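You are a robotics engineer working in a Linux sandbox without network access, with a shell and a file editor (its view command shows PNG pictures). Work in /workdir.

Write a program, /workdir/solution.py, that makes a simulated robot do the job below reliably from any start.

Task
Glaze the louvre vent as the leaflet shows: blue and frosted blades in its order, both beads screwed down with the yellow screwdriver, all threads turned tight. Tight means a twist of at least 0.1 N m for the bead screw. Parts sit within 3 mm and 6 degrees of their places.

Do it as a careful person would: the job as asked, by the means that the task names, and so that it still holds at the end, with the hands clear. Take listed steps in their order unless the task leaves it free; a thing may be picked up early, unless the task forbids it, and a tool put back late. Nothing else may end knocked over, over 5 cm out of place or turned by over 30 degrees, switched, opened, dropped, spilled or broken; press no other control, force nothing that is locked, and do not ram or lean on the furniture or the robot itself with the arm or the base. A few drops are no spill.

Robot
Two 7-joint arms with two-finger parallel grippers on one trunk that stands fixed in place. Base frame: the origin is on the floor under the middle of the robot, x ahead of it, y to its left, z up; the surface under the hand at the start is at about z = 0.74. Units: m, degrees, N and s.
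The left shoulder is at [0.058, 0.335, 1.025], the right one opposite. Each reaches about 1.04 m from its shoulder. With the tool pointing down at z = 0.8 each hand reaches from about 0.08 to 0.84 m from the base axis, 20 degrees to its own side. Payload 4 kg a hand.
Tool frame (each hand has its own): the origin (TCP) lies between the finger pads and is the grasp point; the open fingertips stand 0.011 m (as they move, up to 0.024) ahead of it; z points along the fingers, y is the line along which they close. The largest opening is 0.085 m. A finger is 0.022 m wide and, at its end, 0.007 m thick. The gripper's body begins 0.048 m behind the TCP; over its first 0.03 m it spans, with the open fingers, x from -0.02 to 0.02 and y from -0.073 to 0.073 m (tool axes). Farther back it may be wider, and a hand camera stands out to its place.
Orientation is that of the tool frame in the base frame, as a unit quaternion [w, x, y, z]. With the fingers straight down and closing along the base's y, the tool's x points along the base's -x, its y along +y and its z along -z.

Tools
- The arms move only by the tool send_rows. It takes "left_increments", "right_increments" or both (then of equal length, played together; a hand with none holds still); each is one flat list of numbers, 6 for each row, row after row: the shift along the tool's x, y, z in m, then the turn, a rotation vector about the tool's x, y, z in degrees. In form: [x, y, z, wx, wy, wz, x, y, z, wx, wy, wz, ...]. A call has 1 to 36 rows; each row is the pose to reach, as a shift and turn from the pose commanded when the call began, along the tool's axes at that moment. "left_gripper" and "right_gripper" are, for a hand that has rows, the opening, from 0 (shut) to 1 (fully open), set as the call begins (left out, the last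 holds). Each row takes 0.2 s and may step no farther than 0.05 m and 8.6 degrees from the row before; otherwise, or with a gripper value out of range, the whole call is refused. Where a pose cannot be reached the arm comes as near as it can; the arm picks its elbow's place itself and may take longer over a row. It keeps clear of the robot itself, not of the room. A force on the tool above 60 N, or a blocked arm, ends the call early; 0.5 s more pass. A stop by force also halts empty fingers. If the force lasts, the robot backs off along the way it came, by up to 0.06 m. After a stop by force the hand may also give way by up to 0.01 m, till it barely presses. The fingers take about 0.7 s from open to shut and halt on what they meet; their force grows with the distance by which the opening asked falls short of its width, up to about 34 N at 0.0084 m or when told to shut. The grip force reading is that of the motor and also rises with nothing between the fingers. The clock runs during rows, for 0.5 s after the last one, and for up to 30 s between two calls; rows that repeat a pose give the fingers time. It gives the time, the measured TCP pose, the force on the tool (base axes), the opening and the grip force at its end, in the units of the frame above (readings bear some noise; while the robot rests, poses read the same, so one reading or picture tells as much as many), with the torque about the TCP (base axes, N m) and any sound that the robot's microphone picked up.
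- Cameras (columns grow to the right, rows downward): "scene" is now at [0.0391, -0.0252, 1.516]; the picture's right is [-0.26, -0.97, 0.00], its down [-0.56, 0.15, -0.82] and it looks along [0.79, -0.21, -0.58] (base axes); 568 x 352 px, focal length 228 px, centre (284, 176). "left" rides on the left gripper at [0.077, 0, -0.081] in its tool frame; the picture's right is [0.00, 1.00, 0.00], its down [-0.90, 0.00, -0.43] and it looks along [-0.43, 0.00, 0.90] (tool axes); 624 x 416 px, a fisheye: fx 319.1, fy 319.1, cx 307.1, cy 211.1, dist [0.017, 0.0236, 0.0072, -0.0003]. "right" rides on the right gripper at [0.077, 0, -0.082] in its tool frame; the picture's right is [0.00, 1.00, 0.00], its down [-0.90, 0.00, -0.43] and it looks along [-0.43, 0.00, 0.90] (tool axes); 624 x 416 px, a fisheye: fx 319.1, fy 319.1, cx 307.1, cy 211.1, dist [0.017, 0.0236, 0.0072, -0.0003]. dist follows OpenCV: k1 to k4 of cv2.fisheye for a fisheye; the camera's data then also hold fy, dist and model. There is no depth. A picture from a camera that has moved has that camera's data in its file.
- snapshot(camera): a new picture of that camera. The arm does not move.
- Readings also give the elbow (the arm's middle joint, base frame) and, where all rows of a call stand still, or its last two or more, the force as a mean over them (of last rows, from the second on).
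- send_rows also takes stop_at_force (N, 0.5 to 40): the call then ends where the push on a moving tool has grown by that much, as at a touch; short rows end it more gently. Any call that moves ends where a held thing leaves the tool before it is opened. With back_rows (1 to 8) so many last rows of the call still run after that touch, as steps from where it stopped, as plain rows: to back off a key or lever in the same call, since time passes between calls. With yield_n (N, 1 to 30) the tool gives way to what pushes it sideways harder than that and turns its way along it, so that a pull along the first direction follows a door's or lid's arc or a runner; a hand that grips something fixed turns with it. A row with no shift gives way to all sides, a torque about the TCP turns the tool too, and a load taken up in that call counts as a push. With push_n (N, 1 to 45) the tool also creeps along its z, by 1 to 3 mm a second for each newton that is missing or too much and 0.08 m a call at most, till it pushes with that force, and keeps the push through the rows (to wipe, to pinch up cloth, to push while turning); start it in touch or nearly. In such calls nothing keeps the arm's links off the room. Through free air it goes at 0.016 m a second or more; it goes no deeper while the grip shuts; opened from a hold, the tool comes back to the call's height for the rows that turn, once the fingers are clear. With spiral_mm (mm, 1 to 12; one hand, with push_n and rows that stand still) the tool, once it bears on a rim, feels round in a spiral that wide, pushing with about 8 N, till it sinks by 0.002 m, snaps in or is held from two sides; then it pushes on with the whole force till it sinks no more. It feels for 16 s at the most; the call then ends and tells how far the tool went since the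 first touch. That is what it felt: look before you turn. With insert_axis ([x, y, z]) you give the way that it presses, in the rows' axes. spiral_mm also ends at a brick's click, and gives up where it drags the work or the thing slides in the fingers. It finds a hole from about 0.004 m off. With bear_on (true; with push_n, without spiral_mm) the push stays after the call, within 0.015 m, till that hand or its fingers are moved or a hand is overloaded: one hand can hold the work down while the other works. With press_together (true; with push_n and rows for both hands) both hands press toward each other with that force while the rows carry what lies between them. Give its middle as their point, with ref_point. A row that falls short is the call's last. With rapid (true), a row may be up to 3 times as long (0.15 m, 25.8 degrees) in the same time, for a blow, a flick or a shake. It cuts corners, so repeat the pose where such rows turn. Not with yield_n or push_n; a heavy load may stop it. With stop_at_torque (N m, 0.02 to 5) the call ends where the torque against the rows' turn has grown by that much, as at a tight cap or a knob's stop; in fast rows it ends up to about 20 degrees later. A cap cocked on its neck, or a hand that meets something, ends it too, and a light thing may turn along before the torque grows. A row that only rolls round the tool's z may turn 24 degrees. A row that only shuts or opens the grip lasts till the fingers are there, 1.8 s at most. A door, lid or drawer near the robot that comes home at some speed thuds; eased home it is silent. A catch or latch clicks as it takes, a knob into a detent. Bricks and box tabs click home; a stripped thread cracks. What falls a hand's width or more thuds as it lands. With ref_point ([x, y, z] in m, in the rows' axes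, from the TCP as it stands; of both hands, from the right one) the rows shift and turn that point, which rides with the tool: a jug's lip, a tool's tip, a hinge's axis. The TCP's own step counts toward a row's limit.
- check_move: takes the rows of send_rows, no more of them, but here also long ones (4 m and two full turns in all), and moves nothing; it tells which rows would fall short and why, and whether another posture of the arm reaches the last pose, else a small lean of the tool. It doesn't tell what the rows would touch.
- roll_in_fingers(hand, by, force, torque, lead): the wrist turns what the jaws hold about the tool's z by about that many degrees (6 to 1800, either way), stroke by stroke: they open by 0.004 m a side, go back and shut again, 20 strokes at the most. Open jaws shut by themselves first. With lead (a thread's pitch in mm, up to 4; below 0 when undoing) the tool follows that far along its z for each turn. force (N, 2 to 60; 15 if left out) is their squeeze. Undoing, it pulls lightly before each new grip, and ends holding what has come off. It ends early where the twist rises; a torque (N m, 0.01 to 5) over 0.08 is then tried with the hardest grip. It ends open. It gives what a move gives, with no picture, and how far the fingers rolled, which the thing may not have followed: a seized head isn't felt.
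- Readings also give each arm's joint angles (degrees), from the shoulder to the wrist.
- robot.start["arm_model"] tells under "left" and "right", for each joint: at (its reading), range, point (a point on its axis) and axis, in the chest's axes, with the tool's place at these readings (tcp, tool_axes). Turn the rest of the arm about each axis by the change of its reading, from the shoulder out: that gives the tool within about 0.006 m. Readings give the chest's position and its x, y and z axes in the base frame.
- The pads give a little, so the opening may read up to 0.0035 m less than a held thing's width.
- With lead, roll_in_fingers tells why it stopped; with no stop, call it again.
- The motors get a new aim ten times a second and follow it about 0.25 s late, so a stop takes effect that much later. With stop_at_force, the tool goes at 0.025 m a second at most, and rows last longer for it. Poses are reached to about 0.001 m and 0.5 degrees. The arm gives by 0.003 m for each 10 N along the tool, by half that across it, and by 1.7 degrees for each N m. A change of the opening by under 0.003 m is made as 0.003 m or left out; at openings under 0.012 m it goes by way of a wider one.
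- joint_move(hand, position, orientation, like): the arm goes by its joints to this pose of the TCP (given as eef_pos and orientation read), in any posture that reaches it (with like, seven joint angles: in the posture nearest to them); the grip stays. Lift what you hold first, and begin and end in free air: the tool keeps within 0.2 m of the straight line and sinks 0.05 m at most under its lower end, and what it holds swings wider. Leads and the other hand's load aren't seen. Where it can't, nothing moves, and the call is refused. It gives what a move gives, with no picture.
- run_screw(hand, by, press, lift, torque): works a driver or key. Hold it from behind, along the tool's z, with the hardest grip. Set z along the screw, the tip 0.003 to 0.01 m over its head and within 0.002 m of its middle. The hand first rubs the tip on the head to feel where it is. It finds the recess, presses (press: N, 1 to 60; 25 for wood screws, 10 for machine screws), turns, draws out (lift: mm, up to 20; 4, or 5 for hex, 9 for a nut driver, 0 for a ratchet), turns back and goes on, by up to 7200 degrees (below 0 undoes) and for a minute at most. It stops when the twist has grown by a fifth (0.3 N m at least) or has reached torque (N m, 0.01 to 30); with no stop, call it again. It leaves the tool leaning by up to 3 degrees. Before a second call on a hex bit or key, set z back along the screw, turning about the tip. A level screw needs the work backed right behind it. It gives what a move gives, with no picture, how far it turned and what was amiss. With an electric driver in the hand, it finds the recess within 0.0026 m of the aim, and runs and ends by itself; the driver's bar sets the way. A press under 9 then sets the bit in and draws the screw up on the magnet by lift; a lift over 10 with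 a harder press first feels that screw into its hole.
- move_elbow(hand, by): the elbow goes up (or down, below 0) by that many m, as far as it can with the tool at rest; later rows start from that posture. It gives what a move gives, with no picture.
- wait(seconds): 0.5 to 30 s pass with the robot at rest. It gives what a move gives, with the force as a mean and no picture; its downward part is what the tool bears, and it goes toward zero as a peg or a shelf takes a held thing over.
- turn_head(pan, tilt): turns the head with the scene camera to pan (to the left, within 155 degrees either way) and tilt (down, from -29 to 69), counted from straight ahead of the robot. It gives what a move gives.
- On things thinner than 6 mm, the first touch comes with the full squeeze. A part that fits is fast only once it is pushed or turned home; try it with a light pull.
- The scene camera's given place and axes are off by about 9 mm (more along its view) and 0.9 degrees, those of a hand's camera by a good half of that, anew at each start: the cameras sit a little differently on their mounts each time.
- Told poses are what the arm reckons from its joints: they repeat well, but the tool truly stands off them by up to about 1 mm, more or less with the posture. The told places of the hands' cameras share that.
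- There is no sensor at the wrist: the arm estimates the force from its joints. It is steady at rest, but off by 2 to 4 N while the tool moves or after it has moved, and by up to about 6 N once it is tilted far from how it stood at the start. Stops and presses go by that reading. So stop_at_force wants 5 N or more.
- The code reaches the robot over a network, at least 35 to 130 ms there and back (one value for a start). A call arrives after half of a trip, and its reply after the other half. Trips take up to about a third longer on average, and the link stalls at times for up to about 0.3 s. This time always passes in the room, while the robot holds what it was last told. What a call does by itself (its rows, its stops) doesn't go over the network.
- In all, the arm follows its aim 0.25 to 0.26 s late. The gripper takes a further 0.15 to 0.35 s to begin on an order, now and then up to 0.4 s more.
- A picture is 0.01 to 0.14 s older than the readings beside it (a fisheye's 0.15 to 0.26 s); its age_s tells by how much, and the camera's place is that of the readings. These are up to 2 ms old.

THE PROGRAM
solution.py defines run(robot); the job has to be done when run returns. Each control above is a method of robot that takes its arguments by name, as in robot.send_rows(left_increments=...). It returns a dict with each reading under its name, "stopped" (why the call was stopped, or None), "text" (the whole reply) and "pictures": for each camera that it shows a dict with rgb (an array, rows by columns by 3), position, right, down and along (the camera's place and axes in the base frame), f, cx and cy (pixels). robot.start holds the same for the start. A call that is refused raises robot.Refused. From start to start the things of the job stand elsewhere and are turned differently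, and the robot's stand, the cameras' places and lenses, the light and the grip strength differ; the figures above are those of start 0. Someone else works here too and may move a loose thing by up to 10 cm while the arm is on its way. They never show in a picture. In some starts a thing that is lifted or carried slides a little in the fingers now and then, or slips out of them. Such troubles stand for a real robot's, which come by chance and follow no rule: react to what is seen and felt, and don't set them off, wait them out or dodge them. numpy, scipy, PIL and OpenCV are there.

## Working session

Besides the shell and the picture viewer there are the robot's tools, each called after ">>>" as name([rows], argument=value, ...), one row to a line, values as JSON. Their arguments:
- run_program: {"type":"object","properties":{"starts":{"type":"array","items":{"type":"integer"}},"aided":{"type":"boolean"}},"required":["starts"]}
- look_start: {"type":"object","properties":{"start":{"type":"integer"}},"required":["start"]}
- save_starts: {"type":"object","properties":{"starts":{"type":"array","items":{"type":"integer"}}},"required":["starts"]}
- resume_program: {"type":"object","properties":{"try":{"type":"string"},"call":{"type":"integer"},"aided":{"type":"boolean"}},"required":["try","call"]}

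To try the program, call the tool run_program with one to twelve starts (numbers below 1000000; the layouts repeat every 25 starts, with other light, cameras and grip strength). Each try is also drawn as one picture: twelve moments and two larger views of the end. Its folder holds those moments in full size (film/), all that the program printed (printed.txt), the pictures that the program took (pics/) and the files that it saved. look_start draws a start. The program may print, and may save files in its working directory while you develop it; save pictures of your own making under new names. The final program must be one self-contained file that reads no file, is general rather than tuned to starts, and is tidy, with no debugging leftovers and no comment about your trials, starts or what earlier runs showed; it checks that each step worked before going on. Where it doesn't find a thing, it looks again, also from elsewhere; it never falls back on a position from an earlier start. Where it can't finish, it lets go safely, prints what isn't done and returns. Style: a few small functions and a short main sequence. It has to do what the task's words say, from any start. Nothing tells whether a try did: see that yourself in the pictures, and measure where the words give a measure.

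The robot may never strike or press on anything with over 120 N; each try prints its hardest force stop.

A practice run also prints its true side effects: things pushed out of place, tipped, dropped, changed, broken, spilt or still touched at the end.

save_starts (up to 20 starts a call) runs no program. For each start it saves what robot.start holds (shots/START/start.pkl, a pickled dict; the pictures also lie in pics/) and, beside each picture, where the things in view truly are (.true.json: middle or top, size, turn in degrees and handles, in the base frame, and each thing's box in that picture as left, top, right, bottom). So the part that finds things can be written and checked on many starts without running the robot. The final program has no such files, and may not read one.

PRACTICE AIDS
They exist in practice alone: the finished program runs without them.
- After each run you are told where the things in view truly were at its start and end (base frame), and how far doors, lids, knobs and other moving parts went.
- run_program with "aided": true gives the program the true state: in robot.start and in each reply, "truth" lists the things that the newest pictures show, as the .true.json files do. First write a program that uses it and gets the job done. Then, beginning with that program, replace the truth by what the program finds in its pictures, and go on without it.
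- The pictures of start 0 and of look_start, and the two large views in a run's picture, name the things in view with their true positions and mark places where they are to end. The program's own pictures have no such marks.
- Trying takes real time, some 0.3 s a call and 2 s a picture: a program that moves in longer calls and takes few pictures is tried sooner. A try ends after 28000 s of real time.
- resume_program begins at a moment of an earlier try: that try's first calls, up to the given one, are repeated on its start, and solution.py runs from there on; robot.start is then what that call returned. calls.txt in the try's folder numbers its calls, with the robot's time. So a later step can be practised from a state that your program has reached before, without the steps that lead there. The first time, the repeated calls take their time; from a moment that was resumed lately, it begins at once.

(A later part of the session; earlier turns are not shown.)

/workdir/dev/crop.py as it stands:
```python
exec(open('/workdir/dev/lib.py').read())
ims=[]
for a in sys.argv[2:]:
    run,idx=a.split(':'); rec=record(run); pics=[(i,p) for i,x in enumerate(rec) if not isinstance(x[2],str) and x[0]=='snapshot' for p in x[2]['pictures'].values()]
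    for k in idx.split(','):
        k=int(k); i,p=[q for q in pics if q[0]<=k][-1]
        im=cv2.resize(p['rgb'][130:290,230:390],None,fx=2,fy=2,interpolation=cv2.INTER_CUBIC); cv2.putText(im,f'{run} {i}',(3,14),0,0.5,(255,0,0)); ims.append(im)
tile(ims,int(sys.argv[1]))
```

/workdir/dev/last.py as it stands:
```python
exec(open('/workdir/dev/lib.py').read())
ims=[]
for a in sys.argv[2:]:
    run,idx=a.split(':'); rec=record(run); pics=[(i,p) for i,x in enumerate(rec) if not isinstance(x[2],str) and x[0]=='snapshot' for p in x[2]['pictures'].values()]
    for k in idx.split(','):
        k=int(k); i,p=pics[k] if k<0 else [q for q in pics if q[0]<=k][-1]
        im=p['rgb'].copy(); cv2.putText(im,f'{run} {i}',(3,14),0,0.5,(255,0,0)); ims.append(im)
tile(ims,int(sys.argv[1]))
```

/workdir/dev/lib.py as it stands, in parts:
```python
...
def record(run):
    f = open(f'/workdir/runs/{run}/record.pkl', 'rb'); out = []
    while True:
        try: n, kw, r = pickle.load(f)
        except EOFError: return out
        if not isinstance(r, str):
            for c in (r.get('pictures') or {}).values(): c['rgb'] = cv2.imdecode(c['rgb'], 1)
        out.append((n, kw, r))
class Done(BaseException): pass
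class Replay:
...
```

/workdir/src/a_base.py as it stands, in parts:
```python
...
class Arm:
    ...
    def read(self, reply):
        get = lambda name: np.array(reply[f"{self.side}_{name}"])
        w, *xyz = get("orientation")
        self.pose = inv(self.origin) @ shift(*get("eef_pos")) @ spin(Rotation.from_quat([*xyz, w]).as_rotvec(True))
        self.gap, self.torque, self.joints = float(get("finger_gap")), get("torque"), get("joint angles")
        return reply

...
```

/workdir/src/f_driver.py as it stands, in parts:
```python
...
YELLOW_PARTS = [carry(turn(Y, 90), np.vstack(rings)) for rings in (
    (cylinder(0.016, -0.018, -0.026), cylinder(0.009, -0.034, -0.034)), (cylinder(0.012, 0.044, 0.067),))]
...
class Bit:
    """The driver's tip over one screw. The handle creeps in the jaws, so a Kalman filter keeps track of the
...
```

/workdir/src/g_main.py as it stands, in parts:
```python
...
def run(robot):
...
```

View /workdir/runs/034_start123/film.png

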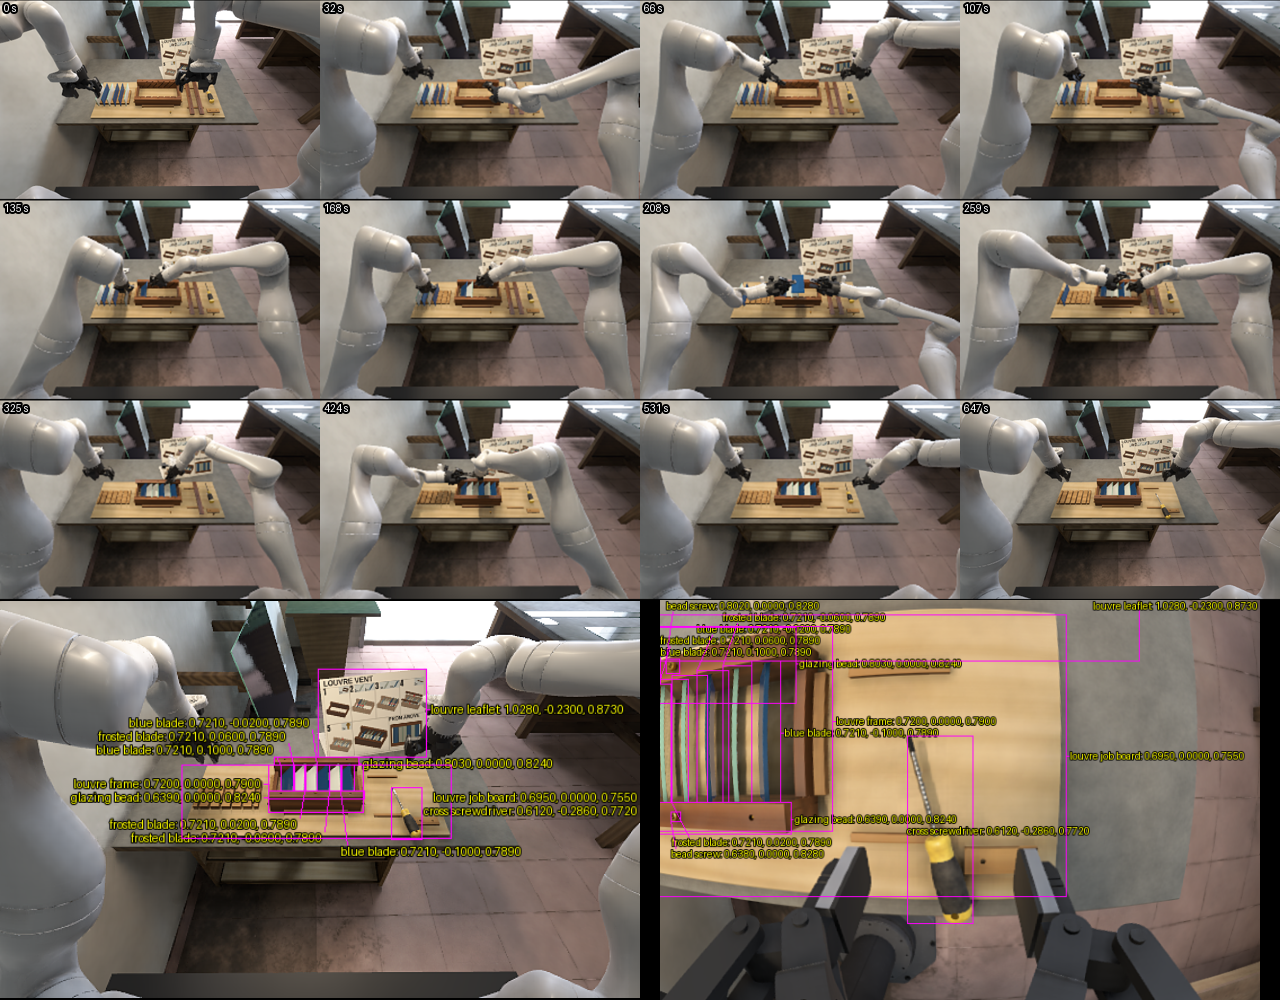

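```bash
cd /workdir && cat dev/lib.py && python - <<'EOF'
exec(open('/workdir/dev/lib.py').read())
rec=record('034_start123')
for i in range(308,334):
    n,kw,r=rec[i]
    if isinstance(r,str): print(i,n,r); continue
    print(i,n,round(r['time'],1),r.get('right_eef_pos'),r.get('right_finger_gap'),r.get('right_finger_force'),r.get('right_contact_force'),r.get('right_joint angles'),(r.get('stopped') or '')[:50], [ (k,r[k]) for k in r if 'sound' in k or 'heard' in k], len(kw.get('right_increments',[]))//6)
print(rec[328][2]['text'][:900])
EOF
python dev/last.py 2 034_start123:339,342,318,321
```

```text
import sys, pickle, json, time; sys.path.insert(0,'/workdir/dev')
from geo import truth, board, start, save
import glob, os
for f in sorted(glob.glob('/workdir/src/[a-g]_*.py')): exec(compile(open(f).read(), f, 'exec'))
np.set_printoptions(precision=4, suppress=True, linewidth=220)
def note(*a): print(*[round(float(x), 4) if isinstance(x, (float, np.floating)) else x for x in a])
def show(im): return np.clip(np.exp(np.nan_to_num(im)) - 10, 0, 255).astype(np.uint8)
def record(run):
    f = open(f'/workdir/runs/{run}/record.pkl', 'rb'); out = []
    while True:
        try: n, kw, r = pickle.load(f)
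        except EOFError: return out
        if not isinstance(r, str):
            for c in (r.get('pictures') or {}).values(): c['rgb'] = cv2.imdecode(c['rgb'], 1)
        out.append((n, kw, r))
class Done(BaseException): pass
class Replay:
    Refused = RuntimeError
    def __init__(s, run): s.rec = record(run); s.n = 0; s.start = s.rec[0][2]
    def __getattr__(s, name):
        def call(**kw):
            s.n += 1
            if s.n >= len(s.rec) or s.rec[s.n][0] != name: raise Done((s.n, name))
            if isinstance(s.rec[s.n][2], str): raise RuntimeError(s.rec[s.n][2])
            return s.rec[s.n][2]
        return call
def tile(ims, n, name='/workdir/pics/b.png'):
    h = max(i.shape[0] for i in ims); w = max(i.shape[1] for i in ims)
    ims = [np.pad(i, ((0, h - i.shape[0]), (0, w - i.shape[1]), (0, 0))) for i in ims]
    while len(ims) % n: ims.append(ims[0] * 0)
    save(name, np.vstack([np.hstack(ims[i:i + n]) for i in range(0, len(ims), n)]))Traceback (most recent call last):
  File "<stdin>", line 6, in <module>
KeyError: 'time'
```

View /workdir/pics/b.png

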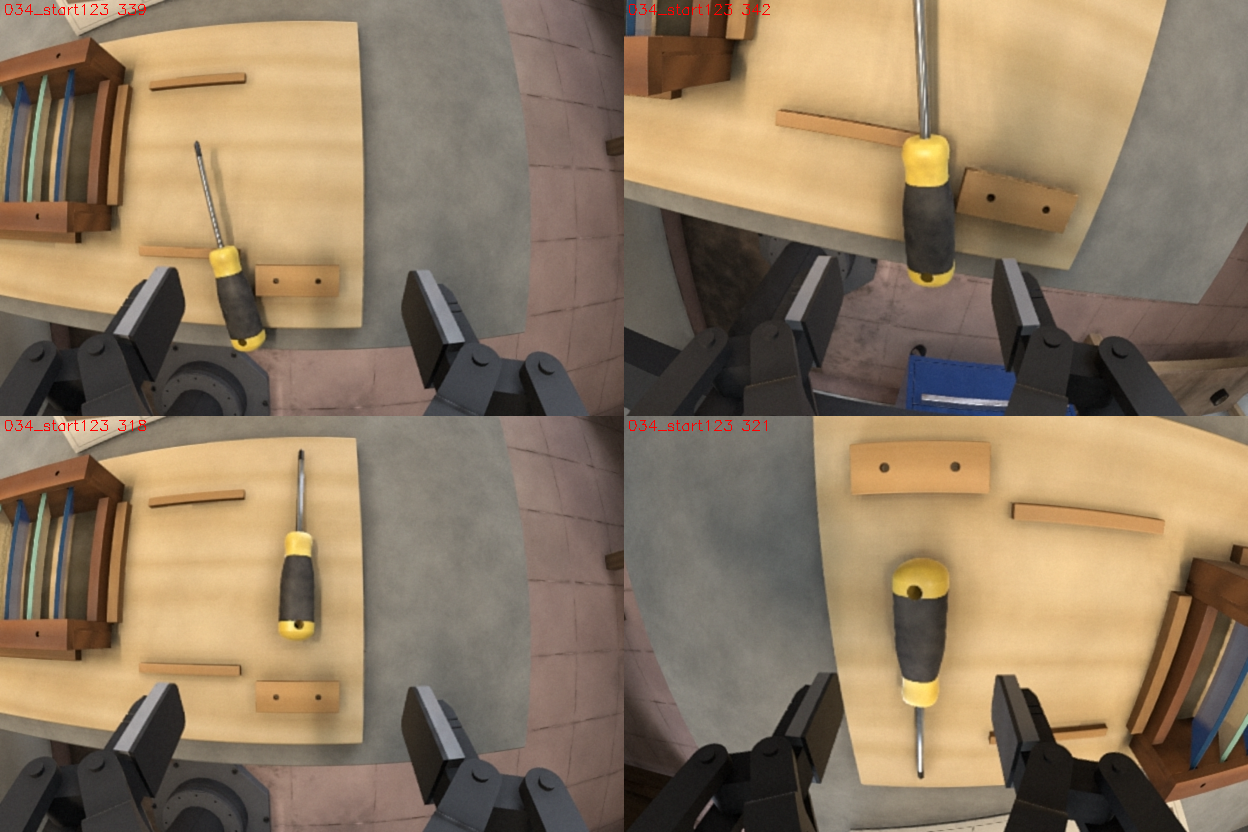

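```bash
cd /workdir && python - <<'EOF'
exec(open('/workdir/dev/lib.py').read())
rec=record('034_start123')
for i in range(308,332):
    n,kw,r=rec[i]
    if isinstance(r,str): print(i,n,r); continue
    if n=='snapshot': continue
    print(i,n,round(r['time'],1),r.get('right_eef_pos'),r.get('right_finger_gap'),r.get('right_finger_force'),r.get('right_contact_force'),r.get('right_joint angles'),(r.get('stopped') or '')[:50], len(kw.get('right_increments',[]))//6)
print(rec[328][1]); print(rec[328][2]['text'][:300])
EOF
grep -h "upright" runs/034*/notes.txt runs/029*/notes.txt | cut -c1-120
```

```text
309 send_rows 507.9 [0.6738, -0.36, 0.8167] 0.0601 0.0 [-1.4, -0.4, 1.2] [-24.2, 64.7, -54.3, 63.4, 49.7, 73.8, 155.6]  2
310 send_rows 510.0 [0.6736, -0.3604, 0.7808] 0.0601 0.1 [-0.6, 0.2, 1.3] [-24.1, 67.2, -52.7, 64.9, 51.1, 70.1, 154.6]  8
311 send_rows 511.9 [0.6736, -0.3605, 0.7811] 0.0337 38.6 [-1.0, 0.2, 1.2] [-24.2, 67.1, -52.7, 65.0, 51.1, 70.1, 154.5]  1
312 send_rows 513.3 [0.673, -0.359, 0.8607] 0.0 31.8 [-0.2, 0.0, -0.1] [-23.9, 61.3, -54.9, 61.1, 47.0, 77.9, 157.3] stopped in row 4 (right hand): the held thing left 4
313 send_rows 514.9 [0.6732, -0.3591, 0.8607] 0.0 31.2 [-0.4, -0.3, -0.2] [-23.9, 61.3, -54.8, 61.0, 47.0, 77.9, 157.3]  0
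314 joint_move 516.4 [0.6731, -0.3591, 0.8606] 0.0 30.8 [-0.4, -0.4, 0.2] [-23.9, 61.3, -54.8, 61.0, 47.0, 77.9, 157.3]  0
315 send_rows 519.0 [0.5584, -0.3545, 1.069] 0.0 30.9 [-1.0, -0.2, 0.1] [-33.6, 38.8, -64.5, 66.8, 34.4, 93.3, 157.8]  10
316 joint_move 529.3 [0.6385, -0.2997, 0.9792] 0.0 30.9 [-0.4, 0.1, 0.9] [-26.0, 37.2, -51.5, 84.2, 40.0, 57.7, -33.0]  0
317 send_rows 530.9 [0.6055, -0.36, 0.9569] 0.0851 0.1 [-0.2, 0.8, 0.7] [-41.1, 31.1, -53.9, 104.2, 48.1, 35.7, -38.0]  5
319 joint_move 541.6 [0.5603, -0.3515, 1.0689] 0.0851 0.2 [-1.2, -0.1, 0.8] [-33.5, 39.9, -66.8, 66.5, 36.5, 94.2, 155.3]  0
320 send_rows 543.8 [0.6659, -0.3542, 0.8707] 0.0601 0.2 [-1.8, 1.2, 0.9] [-24.2, 60.1, -55.8, 62.4, 46.9, 78.5, 155.4]  8
322 send_rows 545.0 [0.6695, -0.3543, 0.8162] 0.0601 0.1 [-1.0, -0.8, 1.3] [-23.9, 64.0, -53.5, 64.8, 49.0, 72.9, 154.0]  2
323 send_rows 547.0 [0.6691, -0.3548, 0.7806] 0.0601 0.0 [-0.4, 1.1, 1.3] [-23.8, 66.5, -51.9, 66.2, 50.4, 69.2, 153.0]  7
324 send_rows 548.5 [0.6692, -0.3553, 0.7811] 0.0337 39.1 [0.1, 0.6, 1.2] [-23.8, 66.4, -51.9, 66.2, 50.4, 69.2, 153.0]  1
325 send_rows 549.9 [0.6693, -0.3549, 0.8609] 0.0337 39.0 [-0.2, 0.4, -1.0] [-24.0, 61.2, -55.5, 62.0, 47.5, 78.0, 155.5]  4
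326 send_rows 554.5 [0.6693, -0.3546, 0.8612] 0.0337 38.7 [-0.3, -0.2, 0.3] [-13.6, 52.3, -24.6, 63.3, 20.5, 68.1, 14.3]  20
327 send_rows 557.7 [0.6992, -0.272, 1.0484] 0.0337 39.0 [0.2, -1.5, 1.9] [-16.3, 41.0, -23.7, 127.5, 7.3, -73.7, 13.6]  11
328 joint_move 559.0 [0.6998, -0.2695, 1.0425] 0.0 28.6 [-0.6, -0.7, 2.8] [-22.1, 44.6, -33.1, 127.3, 6.0, -73.8, 21.2] stopped (right hand): the held thing left the tool 0
329 send_rows 561.8 [0.7918, -0.0053, 1.0559] 0.0 28.5 [-0.3, 0.4, 2.5] [1.9, 51.1, -36.0, 95.9, -5.0, -48.6, 30.3]  7
330 move_elbow 563.4 [0.7918, -0.0054, 1.0567] 0.0 28.7 [-0.4, -0.9, 1.7] [13.5, 46.1, -16.0, 96.4, -1.7, -47.6, 12.4]  0
331 send_rows 566.6 [0.7988, -0.0109, 1.0238] 0.0 28.6 [-1.3, -1.0, 2.6] [-6.1, 64.8, -20.5, 59.4, 96.9, -59.3, -56.6]  6
{'hand': 'right', 'position': [0.6985948747002291, -0.2705628614742927, 1.049], 'orientation': [-0.05925915764490755, 0.7046192959571972, 0.05925915764490756, 0.704619295957197], 'like': [-28.199946664757817, 46.676038237544475, -43.273473941903006, 128.32967041583504, 4.47525352397048, -73.56998696424124, 28.737156452827435]}
time: 559.0
left_eef_pos: [0.6381, 0.2994, 0.979]
left_orientation: [0.001, 0.988, 0.002, 0.157]
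left_contact_force: [1.5, 0.6, -0.5]
left_torque: [-0.11, 0.23, 0.04]
left_finger_gap: 0.0304
left_finger_force: 0.1
left_joint angles: [33.9, 33.3, 49.9, 87.1, -33.5, 55.0, 22.7]
left_elbow: [0.2591, 0.
[492|298] upright [-30.4  49.1 -44.9 126.8   6.4 -72.1  30.6]
[562|351] upright [-36.3  47.3 -40.9 126.5  14.8 -68.8  24.2]
[516|310] upright [-21.6  49.  -44.  125.6  -0.5 -75.5  31.6]
[598|357] upright [-34.5  49.8 -41.3 117.3  14.2 -62.   24.3]
[898|525] upright [-34.5  49.9 -41.2 117.2  14.6 -62.1  24.3]
[464|289] upright [-44.3  47.9 -41.  124.6  23.2 -64.3  20.8]
[625|380] upright [-34.5  49.8 -40.9 117.1  15.3 -61.8  23.4]
[503|300] upright [-40.4  49.8 -39.5 115.3  23.1 -58.6  18.6]
[520|323] upright [-21.8  49.2 -44.3 125.5  -0.4 -75.6  32.1]
[481|289] upright [-35.8  47.3 -40.4 126.1  15.  -68.8  24. ]
[573|349] upright [-44.8  47.8 -41.2 124.4  23.6 -63.6  20.6]
[559|328] upright [-22.1  44.6 -33.1 127.3   6.  -73.8  21.2]
[551|312] upright [-34.6  49.9 -41.2 117.3  14.5 -62.4  24.2]
[559|329] upright [-21.6  49.  -44.1 125.8  -0.6 -75.8  31.7]
[536|335] upright [-35.9  46.9 -40.2 126.7  14.7 -68.9  23.9]
[508|305] upright [-40.8  50.  -40.  114.6  23.4 -57.5  18.4]
[551|357] upright [-20.6  48.5 -43.  126.   -1.1 -76.3  31.2]
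[488|289] upright [-34.7  49.9 -41.4 116.9  14.6 -61.6  24.3]
[472|289] upright [-44.2  47.9 -41.1 124.4  23.2 -63.9  21.1]
[542|330] upright [-30.2  49.1 -44.7 126.9   6.5 -72.6  30.1]
[510|299] upright [-21.3  48.7 -43.7 125.9  -0.6 -75.8  31.2]
[482|289] upright [-36.5  47.2 -41.3 126.5  14.4 -68.4  24.4]
[560|332] upright [-34.4  49.6 -40.9 117.   15.  -61.5  23.6]
[663|379] upright [-34.5  49.9 -41.1 116.9  15.  -61.7  23.8]
[549|329] upright [-30.2  49.  -44.9 127.    5.9 -72.6  30.5]
```

```bash
cd /workdir && python dev/crop.py 4 034_start110:490,492,497,502,530,532,534,537 && sed -n '150,216p' runs/034_start110/notes.txt | cut -c1-170 | grep -v twist | tail -32
```

```text
[679|410] see 46 0.5767 [-0.8  5.8] [ 0.8 -0.2] [-165.4   -1.7   22.6   81.8   -0.4   17.2   -0.1    0.1   -0.2] [1.2 0.3 4.4]
[686|414] stroke None [ 0.1568 -0.1522 -0.2319]
[686|415] see -46 0.7489 [-1.   5.8] [-1.   1.2] [-165.4   -2.3   22.4   81.9   -0.4   17.2   -0.1    0.1   -0.2] [-1.2 -0.1  4.1]
[690|417] see 46 0.695 [-0.8  5.6] [-2.8 -1. ] [-165.1   -2.4   23.3   81.9   -0.4   17.1   -0.     0.1   -0.1] [-1.   0.2  3.4]
[697|421] stroke None [ 0.1279 -0.186  -0.233 ]
[697|422] see -46 0.6748 [-1.   5.6] [ 0.4 -0.2] [-165.5   -0.3   24.4   81.8   -0.4   17.2   -0.     0.1   -0.2] [0.7 0.3 4.3]
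[701|424] see 46 0.5646 [-1.   5.4] [ 0.8 -0.6] [-165.6   -0.2   24.1   81.8   -0.4   17.3   -0.1    0.1   -0.2] [ 0.6 -0.2  4.7]
[708|428] stroke None [ 0.1523 -0.1571 -0.2393]
[708|429] see -46 0.7594 [-0.8  5.6] [-1.2  0.2] [-165.7   -0.8   23.9   81.9   -0.4   17.3   -0.1    0.1   -0.1] [0.8 0.1 4.1]
[712|431] see 46 0.5665 [-0.8  5.4] [1.2 1. ] [-165.6   -1.2   24.8   81.9   -0.4   17.3   -0.1    0.1   -0.1] [-0.1  0.9  3.5]
[719|435] stroke None [ 0.14   -0.1152 -0.2128]
[719|436] see -46 0.7358 [-0.8  5.4] [-1.8  0.4] [-165.3   -2.1   24.3   81.9   -0.4   17.2   -0.     0.1   -0.1] [-0.5 -0.4  4.3]
[723|438] see 46 0.6156 [-1.  5.] [-1.   0.2] [-165.1   -2.7   25.7   81.9   -0.4   17.2   -0.     0.1   -0.1] [-0.4 -0.4  4.6]
[730|442] stroke None [ 0.1225 -0.1059 -0.2181]
[730|443] see -46 0.8002 [-1.   5.2] [-1.4  1.2] [-165.1   -2.    25.9   81.8   -0.4   17.2   -0.     0.1   -0.1] [-0.7 -0.1  3.5]
[734|445] see 46 0.5967 [-1.  5.] [0.4 1. ] [-164.7   -2.2   27.2   81.8   -0.4   17.2   -0.     0.1   -0.1] [ 0.3 -0.7  3.9]
[741|449] stroke None [ 0.1633 -0.0601 -0.2229]
[741|450] see -46 0.7689 [-1.   5.2] [-1.4  1.2] [-164.5   -2.5   26.9   81.7   -0.4   17.1    0.     0.1   -0.1] [-1.   0.7  4.1]
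[746|452] see 46 0.6072 [-0.8  5. ] [0.2 0.6] [-164.1   -2.7   28.1   81.8   -0.4   17.     0.     0.1   -0.1] [0.1 0.8 3.9]
[753|456] stroke None [ 0.1678 -0.0543 -0.2011]
[753|457] see -46 0.7371 [-0.8  5. ] [-1.6  1.6] [-164.    -2.9   27.9   81.7   -0.4   17.     0.     0.1   -0.1] [-0.4 -0.4  3.8]
[757|459] see 46 0.6057 [-1.   4.8] [-0.2  0. ] [-163.5   -3.    29.4   81.7   -0.3   16.9    0.     0.    -0.1] [ 0.4 -0.4  4.3]
[765|463] stroke astray [ 0.1215 -0.0515 -0.2011]
[765|464] see -46 0.781 [-0.8  4.8] [-2.  2.] [-163.5   -2.9   29.4   81.7   -0.3   17.     0.     0.    -0.1] [-0.6 -0.   3.6]
[769|466] see 46 0.5715 [-0.8  4.4] [-0.6  0.8] [-162.9   -3.1   31.2   81.7   -0.3   16.9    0.     0.    -0. ] [-0.4 -0.1  4. ]
[772|469] see 46 0.7755 [-0.8  5.2] [-0.8  0.4] [-162.7   -2.7   31.2   81.6   -0.3   16.9    0.1    0.    -0. ] [-0.6 -0.3  4. ]
[774|471] see 46 0.5958 [-1.  5.] [0. 0.] [-162.3   -2.6   31.6   81.8   -0.8   16.8   -0.1    0.1   -0.2] [-0.5  0.6  4.5]
[782|475] stroke None [ 0.1378 -0.0696 -0.2062]
[782|476] see -46 0.7515 [-1.2  4.4] [-0.2  1.8] [-162.3   -2.6   31.6   81.8   -0.8   16.8   -0.1    0.1   -0.2] [0.1 0.8 3.9]
[787|478] see 46 0.6108 [-1.   4.2] [-0.   0.6] [-161.9   -2.2   32.    81.8   -0.7   16.8   -0.1    0.    -0.1] [-0.6  1.9  3.6]
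[794|482] stroke None [ 0.1257 -0.093  -0.1851]
[794|483] see -46 0.8203 [-1.4  4.2] [-0.8  1.2] [-161.8   -2.2   31.9   81.8   -0.7   16.7   -0.     0.1   -0.1] [ 1.2 -0.6  3.9]
```

View /workdir/pics/b.png

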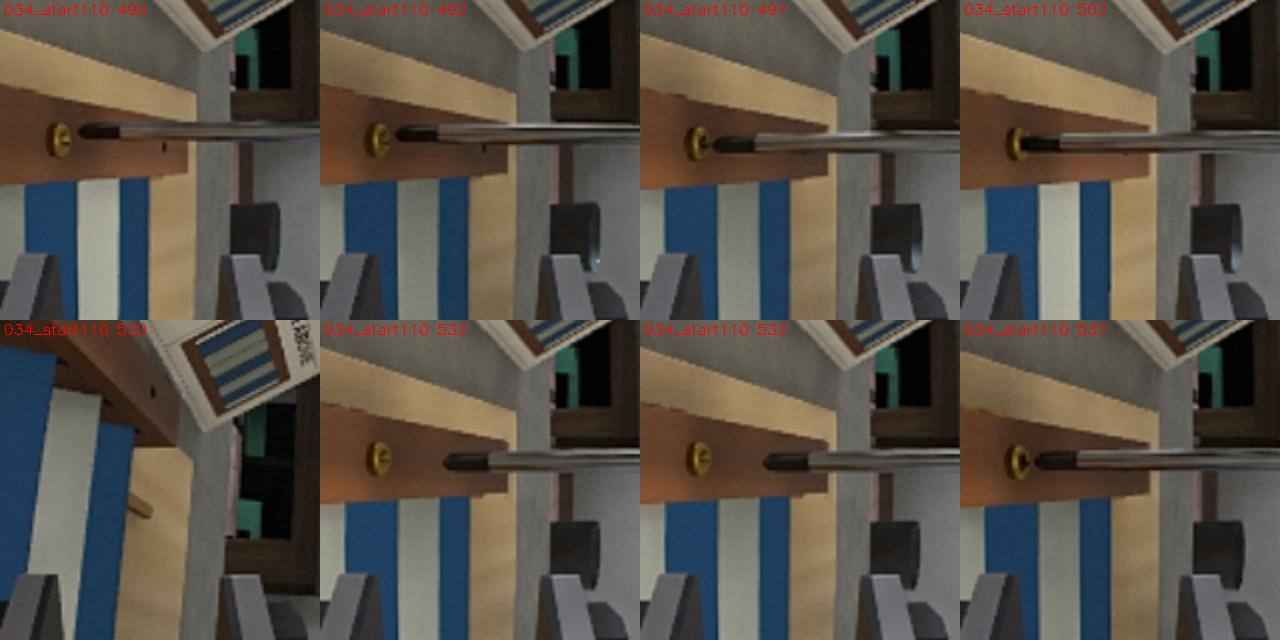

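```bash
cd /workdir && python - <<'EOF'
exec(open('/workdir/dev/lib.py').read())
rec=record('034_start110')
for i in range(496,506):
    n,kw,r=rec[i]
    if isinstance(r,str): print(i,n,r); continue
    if n=='snapshot': continue
    print(i,n,round(r['time'],1),r.get('right_eef_pos'),r.get('right_finger_gap'),r.get('right_contact_force'),r.get('right_joint angles'),(r.get('stopped') or '')[:50], np.round(np.reshape(kw.get('right_increments',[0]*6),(-1,6))[-1],4))
EOF
cat > dev/drv.py <<'EOF'
exec(open('/workdir/dev/lib.py').read())
import io, contextlib
_loc=locate; out=[]
def locate(views, plane, parts, *a, **k):
    r=_loc(views, plane, parts, *a, **k)
    if parts is YELLOW_PARTS: out.append((name, R.n, views[0], plane, r))
    return r
def tighten_screw_stop(*a): raise Done()
_obs=Bit.observe
for name in sys.argv[2:]:
    R=Replay(name)
    if '123' not in name: Bit.observe=tighten_screw_stop
    else: Bit.observe=_obs
    try:
        with contextlib.redirect_stdout(io.StringIO()): run(R)
    except Done as e: pass
    print(name, R.n, len(out), flush=True)
pickle.dump([(a,b,v.__dict__,p,r) for a,b,v,p,r in out], open(sys.argv[1],'wb'))
EOF
(python dev/drv.py /tmp/d1.pkl 034_start123 034_start102 034_start105 034_start108 034_start110 034_start112 & python dev/drv.py /tmp/d2.pkl 034_start114 034_start115 034_start117 034_start119 034_start120 034_start124; wait)
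```

```text
496 send_rows 814.9 [0.848, -0.0612, 1.0032] 0.0321 [1.9, 0.5, -0.7] [9.5, 67.9, 29.0, 52.1, 65.0, -78.6, -66.7]  [0 0 0 0 0 0]
498 send_rows 817.5 [0.8413, -0.059, 0.9968] 0.0321 [3.7, 0.3, 2.3] [26.0, 55.7, 28.2, 87.5, 32.2, -57.7, -40.2]  [ -0.011   -0.007    0.0007 -30.5637   0.0506   4.3764]
499 send_rows 819.0 [0.84, -0.0526, 0.9965] 0.0321 [1.5, 0.9, 3.9] [55.8, 63.0, 51.7, 88.5, -19.6, -30.0, -30.1]  [  0.0003  -0.0064   0.0017 -30.6769  -0.2617   4.4564]
500 send_rows 820.9 [0.8395, -0.045, 0.9966] 0.0321 [0.6, 1.7, 5.5] [63.7, 93.4, 104.2, 55.7, -36.6, 39.7, -63.7]  [  0.0003  -0.0064   0.0018 -30.6769  -0.2617   4.4564]
501 send_rows 822.1 [0.8422, -0.0487, 1.0101] 0.0321 [1.1, 2.7, -0.6] [63.1, 92.2, 104.5, 54.8, -36.1, 40.4, -63.5]  [ 0.0112 -0.0006  0.0005  0.      0.      0.    ]
503 send_rows row 1 steps farther than a row can; nothing moved
504 send_rows 824.1 [0.8394, -0.0464, 1.0085] 0.0321 [-11.3, -1.7, 6.7] [64.5, 91.1, 102.2, 58.3, -37.4, 36.7, -60.2]  [0 0 0 0 0 0]
505 joint_move 828.4 [0.8426, -0.047, 1.0032] 0.0321 [1.4, 2.2, -0.2] [63.0, 92.7, 104.4, 54.3, -36.0, 40.8, -63.8]  [0 0 0 0 0 0]
034_start123 373 14
034_start114 385 5
034_start102 303 18
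034_start115 305 9
034_start117 328 13
034_start105 356 22
034_start119 294 17
034_start108 315 26
034_start120 354 22
034_start110 362 31
034_start124 317 26
034_start112 294 35
```

```bash
cd /workdir && python - <<'EOF'
exec(open('/workdir/dev/lib.py').read())
rec=record('034_start110')
for i in list(range(362,506)):
    n,kw,r=rec[i]
    if isinstance(r,str) or n=='snapshot': continue
    if i<400 or i>484: print(i,n[:6],r['right_elbow'],r.get('right_joint angles'),'L',r['left_elbow'],r['left_contact_force'], r['left_eef_pos'])
EOF
ls runs/034_start110/film
```

```text
363 send_r [0.4461, -0.39, 1.182] [-8.0, 68.4, -18.8, 50.3, 98.3, -60.0, -62.0] L [0.4432, 0.2969, 1.1951] [4.2, 1.1, 0.2] [0.8119, 0.0387, 0.8944]
365 send_r [0.4491, -0.3909, 1.174] [-8.1, 69.5, -19.0, 50.5, 97.8, -60.1, -60.0] L [0.4432, 0.2969, 1.1951] [4.2, 1.0, 0.2] [0.812, 0.0388, 0.8944]
366 send_r [0.4491, -0.3909, 1.174] [-8.1, 69.6, -19.0, 50.5, 97.7, -60.1, -60.0] L [0.3959, 0.2532, 1.2669] [6.5, 1.8, 1.5] [0.7324, -0.0031, 0.8935]
368 send_r [0.4491, -0.3909, 1.174] [-8.1, 69.6, -19.0, 50.5, 97.8, -60.1, -60.0] L [0.4421, 0.2901, 1.1961] [2.7, 1.6, 1.4] [0.8119, 0.0394, 0.8942]
370 send_r [0.412, -0.364, 1.254] [-4.5, 57.4, -25.9, 86.3, 33.0, -42.5, -0.1] L [0.4421, 0.2901, 1.1961] [2.7, 1.3, 1.1] [0.8117, 0.0392, 0.8941]
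371 send_r [0.3879, -0.222, 1.265] [19.1, 55.4, -15.9, 86.7, -29.6, -56.8, 30.8] L [0.4421, 0.2901, 1.1961] [2.8, 1.0, 1.0] [0.8117, 0.0391, 0.8942]
372 send_r [0.3919, -0.1208, 1.178] [33.0, 69.0, -18.5, 52.4, -66.8, -76.4, 62.0] L [0.4421, 0.2901, 1.1961] [3.5, 0.9, 1.4] [0.8117, 0.0392, 0.8944]
374 send_r [0.4492, -0.3651, 1.1808] [-4.3, 68.3, -8.1, 51.6, 88.0, -65.0, -58.5] L [0.4421, 0.2901, 1.1961] [3.5, 0.7, 1.2] [0.8118, 0.0392, 0.8944]
376 send_r [0.4101, -0.3311, 1.2582] [0.8, 56.6, -15.9, 86.7, 33.2, -48.3, -7.2] L [0.4421, 0.2901, 1.1961] [3.3, 0.2, 1.2] [0.8116, 0.0391, 0.8942]
377 send_r [0.3821, -0.2021, 1.2641] [22.7, 55.5, -9.8, 87.2, -29.6, -56.7, 25.3] L [0.4421, 0.2901, 1.1961] [4.0, 0.7, 0.8] [0.8116, 0.0391, 0.8943]
378 send_r [0.388, -0.113, 1.1741] [34.2, 69.4, -15.5, 52.0, -68.9, -75.7, 60.7] L [0.4421, 0.2901, 1.1961] [4.1, 0.9, 1.1] [0.8117, 0.0395, 0.8944]
379 send_r [0.388, -0.116, 1.179] [34.0, 68.7, -15.7, 52.0, -69.3, -75.2, 61.6] L [0.4421, 0.2901, 1.1961] [4.0, 0.9, 1.0] [0.8117, 0.0391, 0.8942]
381 send_r [0.449, -0.3629, 1.182] [-4.0, 68.2, -7.7, 51.6, 88.0, -64.9, -58.8] L [0.4421, 0.2901, 1.1961] [4.5, 1.2, 1.1] [0.8118, 0.0391, 0.8945]
383 send_r [0.4101, -0.3308, 1.2581] [0.8, 56.6, -15.8, 86.7, 33.1, -48.3, -7.5] L [0.4421, 0.2901, 1.1961] [4.7, 1.5, 0.9] [0.8116, 0.0391, 0.8941]
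384 send_r [0.3819, -0.2041, 1.265] [22.3, 55.4, -10.2, 87.2, -29.7, -56.1, 25.2] L [0.4421, 0.2901, 1.1961] [4.8, 1.5, 0.4] [0.8116, 0.0391, 0.8942]
385 send_r [0.3879, -0.116, 1.1783] [33.9, 68.9, -15.7, 53.3, -68.5, -75.5, 59.6] L [0.4421, 0.2901, 1.1961] [4.6, 2.1, 0.5] [0.8115, 0.0391, 0.8946]
386 send_r [0.3881, -0.1172, 1.181] [33.8, 68.5, -15.9, 52.6, -68.8, -75.1, 60.7] L [0.4421, 0.2901, 1.1961] [4.6, 1.9, 0.3] [0.8117, 0.0391, 0.8942]
388 send_r [0.449, -0.365, 1.181] [-4.4, 68.3, -8.2, 51.5, 88.3, -64.9, -58.7] L [0.4421, 0.2901, 1.1961] [4.6, 2.2, -0.1] [0.8117, 0.0391, 0.8944]
390 send_r [0.41, -0.3299, 1.258] [0.9, 56.6, -15.7, 86.4, 33.6, -47.8, -7.8] L [0.4421, 0.2901, 1.1961] [4.4, 2.2, 0.2] [0.8116, 0.0391, 0.8942]
391 send_r [0.3811, -0.201, 1.2639] [22.8, 55.5, -9.6, 87.0, -29.7, -55.9, 25.4] L [0.4421, 0.2901, 1.1961] [4.2, 2.1, 0.3] [0.8116, 0.0394, 0.8943]
392 send_r [0.3881, -0.1131, 1.1739] [34.4, 69.4, -15.1, 52.2, -69.2, -75.4, 60.7] L [0.4421, 0.2901, 1.1961] [4.1, 2.1, 0.2] [0.8115, 0.039, 0.8946]
393 send_r [0.3871, -0.1149, 1.178] [34.2, 68.8, -15.3, 51.9, -69.6, -74.9, 61.8] L [0.4421, 0.2901, 1.1961] [4.1, 2.0, 0.2] [0.8117, 0.0391, 0.8942]
395 send_r [0.449, -0.363, 1.182] [-4.1, 68.2, -7.8, 51.6, 87.8, -64.7, -58.7] L [0.4421, 0.2901, 1.1961] [4.0, 2.3, 0.1] [0.8118, 0.0391, 0.8944]
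397 send_r [0.41, -0.3291, 1.2579] [1.0, 56.5, -15.3, 86.7, 33.6, -48.1, -7.9] L [0.4421, 0.2901, 1.1961] [4.2, 2.2, 0.3] [0.8117, 0.0391, 0.8944]
398 send_r [0.382, -0.2031, 1.2642] [22.5, 55.4, -9.5, 87.5, -28.7, -56.1, 24.6] L [0.4421, 0.2901, 1.1961] [4.0, 2.1, 0.4] [0.8116, 0.0392, 0.8943]
399 send_r [0.3881, -0.1151, 1.1779] [34.1, 68.9, -15.2, 53.4, -68.8, -75.0, 59.8] L [0.4421, 0.2901, 1.1961] [4.3, 2.1, 0.1] [0.8115, 0.0391, 0.8945]
486 send_r [0.381, -0.1981, 1.2631] [23.4, 55.1, 23.4, 87.5, 32.0, -56.8, -36.2] L [0.443, 0.292, 1.195] [3.7, 3.7, 2.5] [0.8115, 0.0401, 0.8936]
487 send_r [0.284, -0.032, 1.22] [54.2, 61.7, 47.6, 88.3, -23.9, -31.7, -23.1] L [0.443, 0.292, 1.195] [3.8, 3.5, 2.5] [0.8114, 0.0402, 0.8936]
488 send_r [0.2631, 0.0349, 0.9711] [62.9, 96.6, 111.3, 55.3, -45.1, 42.8, -60.8] L [0.4431, 0.292, 1.196] [3.7, 3.0, 2.0] [0.8115, 0.04, 0.8941]
489 send_r [0.2669, 0.033, 0.9771] [62.2, 95.7, 111.2, 54.3, -44.6, 43.1, -60.3] L [0.4429, 0.292, 1.195] [3.7, 3.1, 2.0] [0.8116, 0.0401, 0.8938]
491 send_r [0.4469, -0.2731, 1.1792] [9.3, 68.0, 28.6, 52.5, 64.2, -79.0, -65.1] L [0.4429, 0.292, 1.195] [4.2, 2.9, 3.0] [0.8116, 0.0401, 0.8939]
493 send_r [0.4459, -0.271, 1.181] [9.6, 67.8, 28.9, 52.2, 64.9, -78.6, -66.7] L [0.4429, 0.292, 1.195] [4.2, 2.9, 2.9] [0.8116, 0.0401, 0.8938]
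494 send_r [0.4459, -0.271, 1.181] [9.5, 67.8, 29.0, 52.1, 65.0, -78.6, -66.7] L [0.3941, 0.2521, 1.268] [3.3, 2.0, 2.3] [0.7318, -0.0032, 0.8939]
496 send_r [0.4471, -0.2711, 1.1811] [9.5, 67.9, 29.0, 52.1, 65.0, -78.6, -66.7] L [0.4428, 0.2889, 1.1952] [4.8, 1.8, 1.6] [0.8126, 0.039, 0.8937]
498 send_r [0.3769, -0.182, 1.2591] [26.0, 55.7, 28.2, 87.5, 32.2, -57.7, -40.2] L [0.4428, 0.2889, 1.1952] [4.7, 1.6, 1.9] [0.8124, 0.0391, 0.8937]
499 send_r [0.278, -0.022, 1.211] [55.8, 63.0, 51.7, 88.5, -19.6, -30.0, -30.1] L [0.443, 0.2889, 1.194] [4.2, 1.3, 1.8] [0.8124, 0.039, 0.8934]
500 send_r [0.2577, 0.04, 0.9939] [63.7, 93.4, 104.2, 55.7, -36.6, 39.7, -63.7] L [0.4429, 0.289, 1.1952] [3.9, 1.4, 2.0] [0.8122, 0.0387, 0.8939]
501 send_r [0.2618, 0.0391, 1.002] [63.1, 92.2, 104.5, 54.8, -36.1, 40.4, -63.5] L [0.4429, 0.289, 1.1952] [4.3, 1.6, 1.9] [0.8122, 0.0388, 0.8937]
504 send_r [0.253, 0.044, 1.01] [64.5, 91.1, 102.2, 58.3, -37.4, 36.7, -60.2] L [0.379, 0.291, 1.2961] [15.4, 5.1, -4.2] [0.7562, 0.0495, 0.9935]
505 joint_ [0.2629, 0.0381, 0.9989] [63.0, 92.7, 104.4, 54.3, -36.0, 40.8, -63.8] L [0.2941, 0.1989, 1.349] [1.4, -2.3, 1.5] [0.6899, 0.2514, 0.9791]
00_0s.png
01_52s.png
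02_101s.png
03_142s.png
04_201s.png
05_283s.png
06_393s.png
07_544s.png
08_757s.png
09_896s.png
10_1047s.png
11_1186s.png
```

```bash
cd /workdir && cat > dev/elb.py <<'EOF'
import pickle,glob,sys,re,numpy as np
for d in sorted(sum([glob.glob(f'/workdir/runs/{p}*') for p in sys.argv[1:]],[])):
    f=open(d+'/record.pkl','rb'); rec=[]
    try:
        while True: rec.append(pickle.load(f))
    except EOFError: pass
    ends=[int(m.group(1)) for m in re.finditer(r'\|(\d+)\] stroke',open(d+'/notes.txt').read())]
    s=' '.join(f"{rec[i][2]['right_joint angles'][2]:.0f}{'*' if rec[i][2]['right_joint angles'][5]>0 else ''}" for i in ends)
    print(d[-8:], s)
EOF
python dev/elb.py 034 029 028
```

```text
_start50 -23 -27 -30 -27 -29 -28 -28 -28 -27 -28 -29 -29 -32 -31 -29 -27 -26 -23 -23 -24 -24 -24 -25 -20 -18 -15 -7 5 8 11 10 28 35 35 34 34 42 35 29
_start51 -17 -16 -16 -16 -15 -12 -11 -11 -12 -11 -9 -4 -6 -1 18 32 14 44 38 44 36 45 21 31 33 34 40 30 32 29 32 32 34 24 34 37 24 37
_start54 -13 -14 -13 -12 -14 -12 -13 -13 -12 -13 -13 -14 -11 -13 -14 -15 -6 -1 -21 -26 -29 -30 -30 -28 -29 -29 -29 -29 -28 -29 -29 -30 -15 -28 -28 -24
_start56 
_start58 -17 -14 -14 -15 -16 -17 -18 -19 -18 -18 -17 -14 -15 -11 -12 -9 -6 -4 -16 -17 -15 -15 -16 -17 -17 -19 -21 -18 -20 -9 -18 -20 -22 -19 -21 -22 -28 -25
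_start63 -15 -11 -12 -12 -13 -17 -17 -17 -15 -16 -17 -17 -16 -12 -18 -18 -20 -23 -20 -23 -24 -26 -31 -32 -30 -34 -35 -34 -33 -33 -34 -35 -34 -32 -32 -26 -10 -24
_start66 -19 -15 -10 -12 -10 -12 -10 -7 12 22 39 110* 106* 106* 100* 100* 98* 97* 95* 89* 87* -22 -20 -16 -16 -18 -15 -16 -17 -17 -19 -19 -7 -18 -20 -16 -19 -21 -22 -21 -22
_start67 -22 -25 -25 -26 -26 -22 -21 -18 -15 -12 -9 -5 -2 13 27 43 109* 30 47 53 49 -22 -19 -17 -18 -20 -19 -21 -10 -21 -21 -20 -21 -22 -23 -21 -10
_start70 -21 -17 -16 -16 -13 -14 -16 -16 -17 -15 -11 -8 -8 -11 -11 -9 -6 9 20 -6 -1 1 -6 -10 -14 -14 -16 -18 -19 -21 -26 -27 -21 -21 -22 -7
_start71 
_start73 -16 -10 -10 -12 -13 -17 -14 -14 -11 -17 -16 -17 -16 -18 -17 -14 -14 -15 -8 -14 22 21 19 18 16 19 17 -21 -20 -17 -20 -6 -20 -22 -24 -28 -34 -13 -32 -34 -30 -34 -33 -30 -32
_start74 -12 -8 -3 -2 -2 16 29 118* 110* 106* 99* 100* 102* 96* 95* 94* 63 106* 101* 106* 101* 22 106* 98* 27 96* 97* 18 45 97* 98* 96* 97* 100* 102* 93* 92* 90* 61
_start76 -17 -12 -8 -5 -7 -2 -4 -2 20 41 100* 98* 92* 87* 37 88* 87* 87* 86* 85* 83* 88* 27 58 96* 95* 95* 89* 88* 87* 87* 87* 34 87* 56 83* 79* 77* 75* 73* 72* 71* 70* 71* 69* 69* 71* 72* 79* 83* -39 -32 44
_start77 
_start80 -21 -20 -17 -16 -15 -16 -14 -11 -13 -14 -13 -15 -16 -16 -13 -12 -10 -7 7 19 18 20 20 20 22 22 23 22 24 28 20 22 23 26 23 24 17
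_start81 -10 -13 -15 -19 -20 -20 -23 -23 -24 -25 -25 -25 -24 -25 -25 -24 -25 -23 -18 -32 -32 -30 -30 -15 -33 -26 -33 -33 -33 -32 -34 -33 -33 -33 -15 -29 -33 -30
_start83 -16 -18 -14 -14 -16 -15 -15 -12 -12 -12 -10 -8 -2 13 26 43 116* 107* 38 51 49 36 21 32 33 36 28 29 17 25 31 36 38 52 51 108* 102* 99* 49 99*
_start85 -15 -10 -10 -8 -4 -0 -1 20 31 43 111* 106* 97* 94* 90* 90* 63 97* 98* 26 98* 96* 92* 93* 28 97* 93* 91* 92* 91* 91* 94* 92* 91* 93* 33 58
_start87 -17 -15 -11 -12 -14 -15 -16 -11 -14 -15 -14 -14 -13 -16 -15 -16 -16 -15 -15 -16 -25 -7 -27 -28 -28 -29 -29 -28 -26 -24 -26 -28 -26 -24 -27 -28 -29 -10
_start91 -16 -17 -15 -13 -12 -14 -12 -14 -14 -15 -15 -15 -15 -16 -6 -14 -8 -4 -2 26 40 44 40 47 51 41 46 45 42 43 22 34 41 34 37 34 31 18
_start92 -18 -18 -17 -12 -8 -12 -10 -14 -14 -16 -15 -13 -18 -19 -24 -25 -24 -24 -23 -30 -31 -32 -33 -33 -32 -33 -34 -33 -34 -33 -34 -33 -34 -33 -34 -32
_start94 -22 -22 -23 -26 -24 -27 -26 -27 -28 -28 -29 -27 -28 -24 -25 -26 -26 -18 -28 -28 -28 -23 -22 -22 -25 -24 -23 -26 -27 -27 -25 -26 -26 -26 -21
_start96 -10 -7 -4 -5 -4 -7 -6 -12 -7 -10 -11 -6 -2 19 36 117* 95* 60 105* 96* 95* 98* 28 86* 85* 85* 85* 83* 83* 83* 26 81* 80* 56 76* 75* 74* 74* 72* 54 71*
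_start98 -22 -19 -17 -17 -17 -17 -17 -17 -18 -18 -18 -22 -14 -10 -8 9 24 11 44 48 45 48 18 28 41 32 38 35 20 31 38 43 44 46 51 48 24 42
start102 -16 -10 -12 -14 -10 -10 -11 -13 -9 -10 -10 -11 -8 -4 -5 -8 -5 -2 3 12 26 31 37 33 40 44 47 46 40 32 39 29 31 30 26 23 15
start105 -20 -17 -16 -15 -13 -14 -13 -15 -13 -15 -10 -6 -3 -2 9 24 41 114* 58 111* 19 20 14 18 19 16 17 17 18 19 -2 -9 -0 -13 -14 -16 -17 -21 -6 -23 -19 -11 -25
start108 -22 -19 -16 -13 -11 -16 -16 -16 -16 -16 -14 -10 -9 -16 -15 -14 -12 -10 -0 -12 14 26 26 27 16 22 28 29 30 33 35 28 27 28 37 41 40 36 23
start110 -16 -16 -15 -15 -15 -12 -9 -6 -4 -2 -4 16 30 43 115* 111* 104* -19 -14 -15 -18 -18 -20 -19 -19 -19 -19 -21 -22 -23 -28 -31 -28 -28 -12 -25
start112 -20 -14 -11 -12 -6 -7 -12 -9 -12 -12 -14 -15 -13 -10 -8 -7 -5 9 33 14 14 9 11 13 9 11 10 11 12 9 12 13 13 12 13 10 14 20 14 19 16 21 13
start114 -15 -15 -11 -10 -10 -10 -14 -11 -10 -10 -6 -5 -3 -4 -2 17 7 25 16 16 16 16 13 13 14 15 13 13 18 14 9 6 10 -6 -8 -10 -6 -18 -7 -19 -20 -21 -16 -2 2
start115 -11 -9 -3 18 33 121* 27 107* 104* 101* 98* 99* 101* 99* 98* 99* 97* 28 44 45 47 44 39 34 35 35 27 18 18 14 15 15 7 10 7 14 14 11 7 11 -1 -8 -0 20
start117 -22 -18 -18 -19 -16 -16 -15 -16 -15 -16 -16 -16 -10 -4 14 32 120* 22 37 52 48 34 40 20 19 19 20 20 26 26 25 14 15 15 16 15 20 21 20 15 15 15 14
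start119 -21 -19 -18 -18 -18 -18 -17 -17 -14 -15 -13 -14 -13 -14 -15 -14 -13 -22 -23 -23 -23 -23 -24 -24 -24 -24 -25 -25 -26 -26 -27 -28 -29 -24 -10
start120 -15 -12 -13 -14 -16 -16 -12 -15 -16 -16 -18 -16 -10 -16 -16 -16 -16 -16 -16 -27 -28 -29 -29 -28 -27 -28 -26 -24 -29 -28 -29 -29 -29 -29 -29 -28 -9 -27
start123 
start124 -12 -10 -10 -12 -7 -9 -9 -14 -10 -10 -14 -11 -10 -8 -9 -7 -9 -10 -8 -14 -16 -17 -17 -16 -15 -18 -19 -20 -8 -18 -19 5 12 35 39 53 52 46 44 33
```

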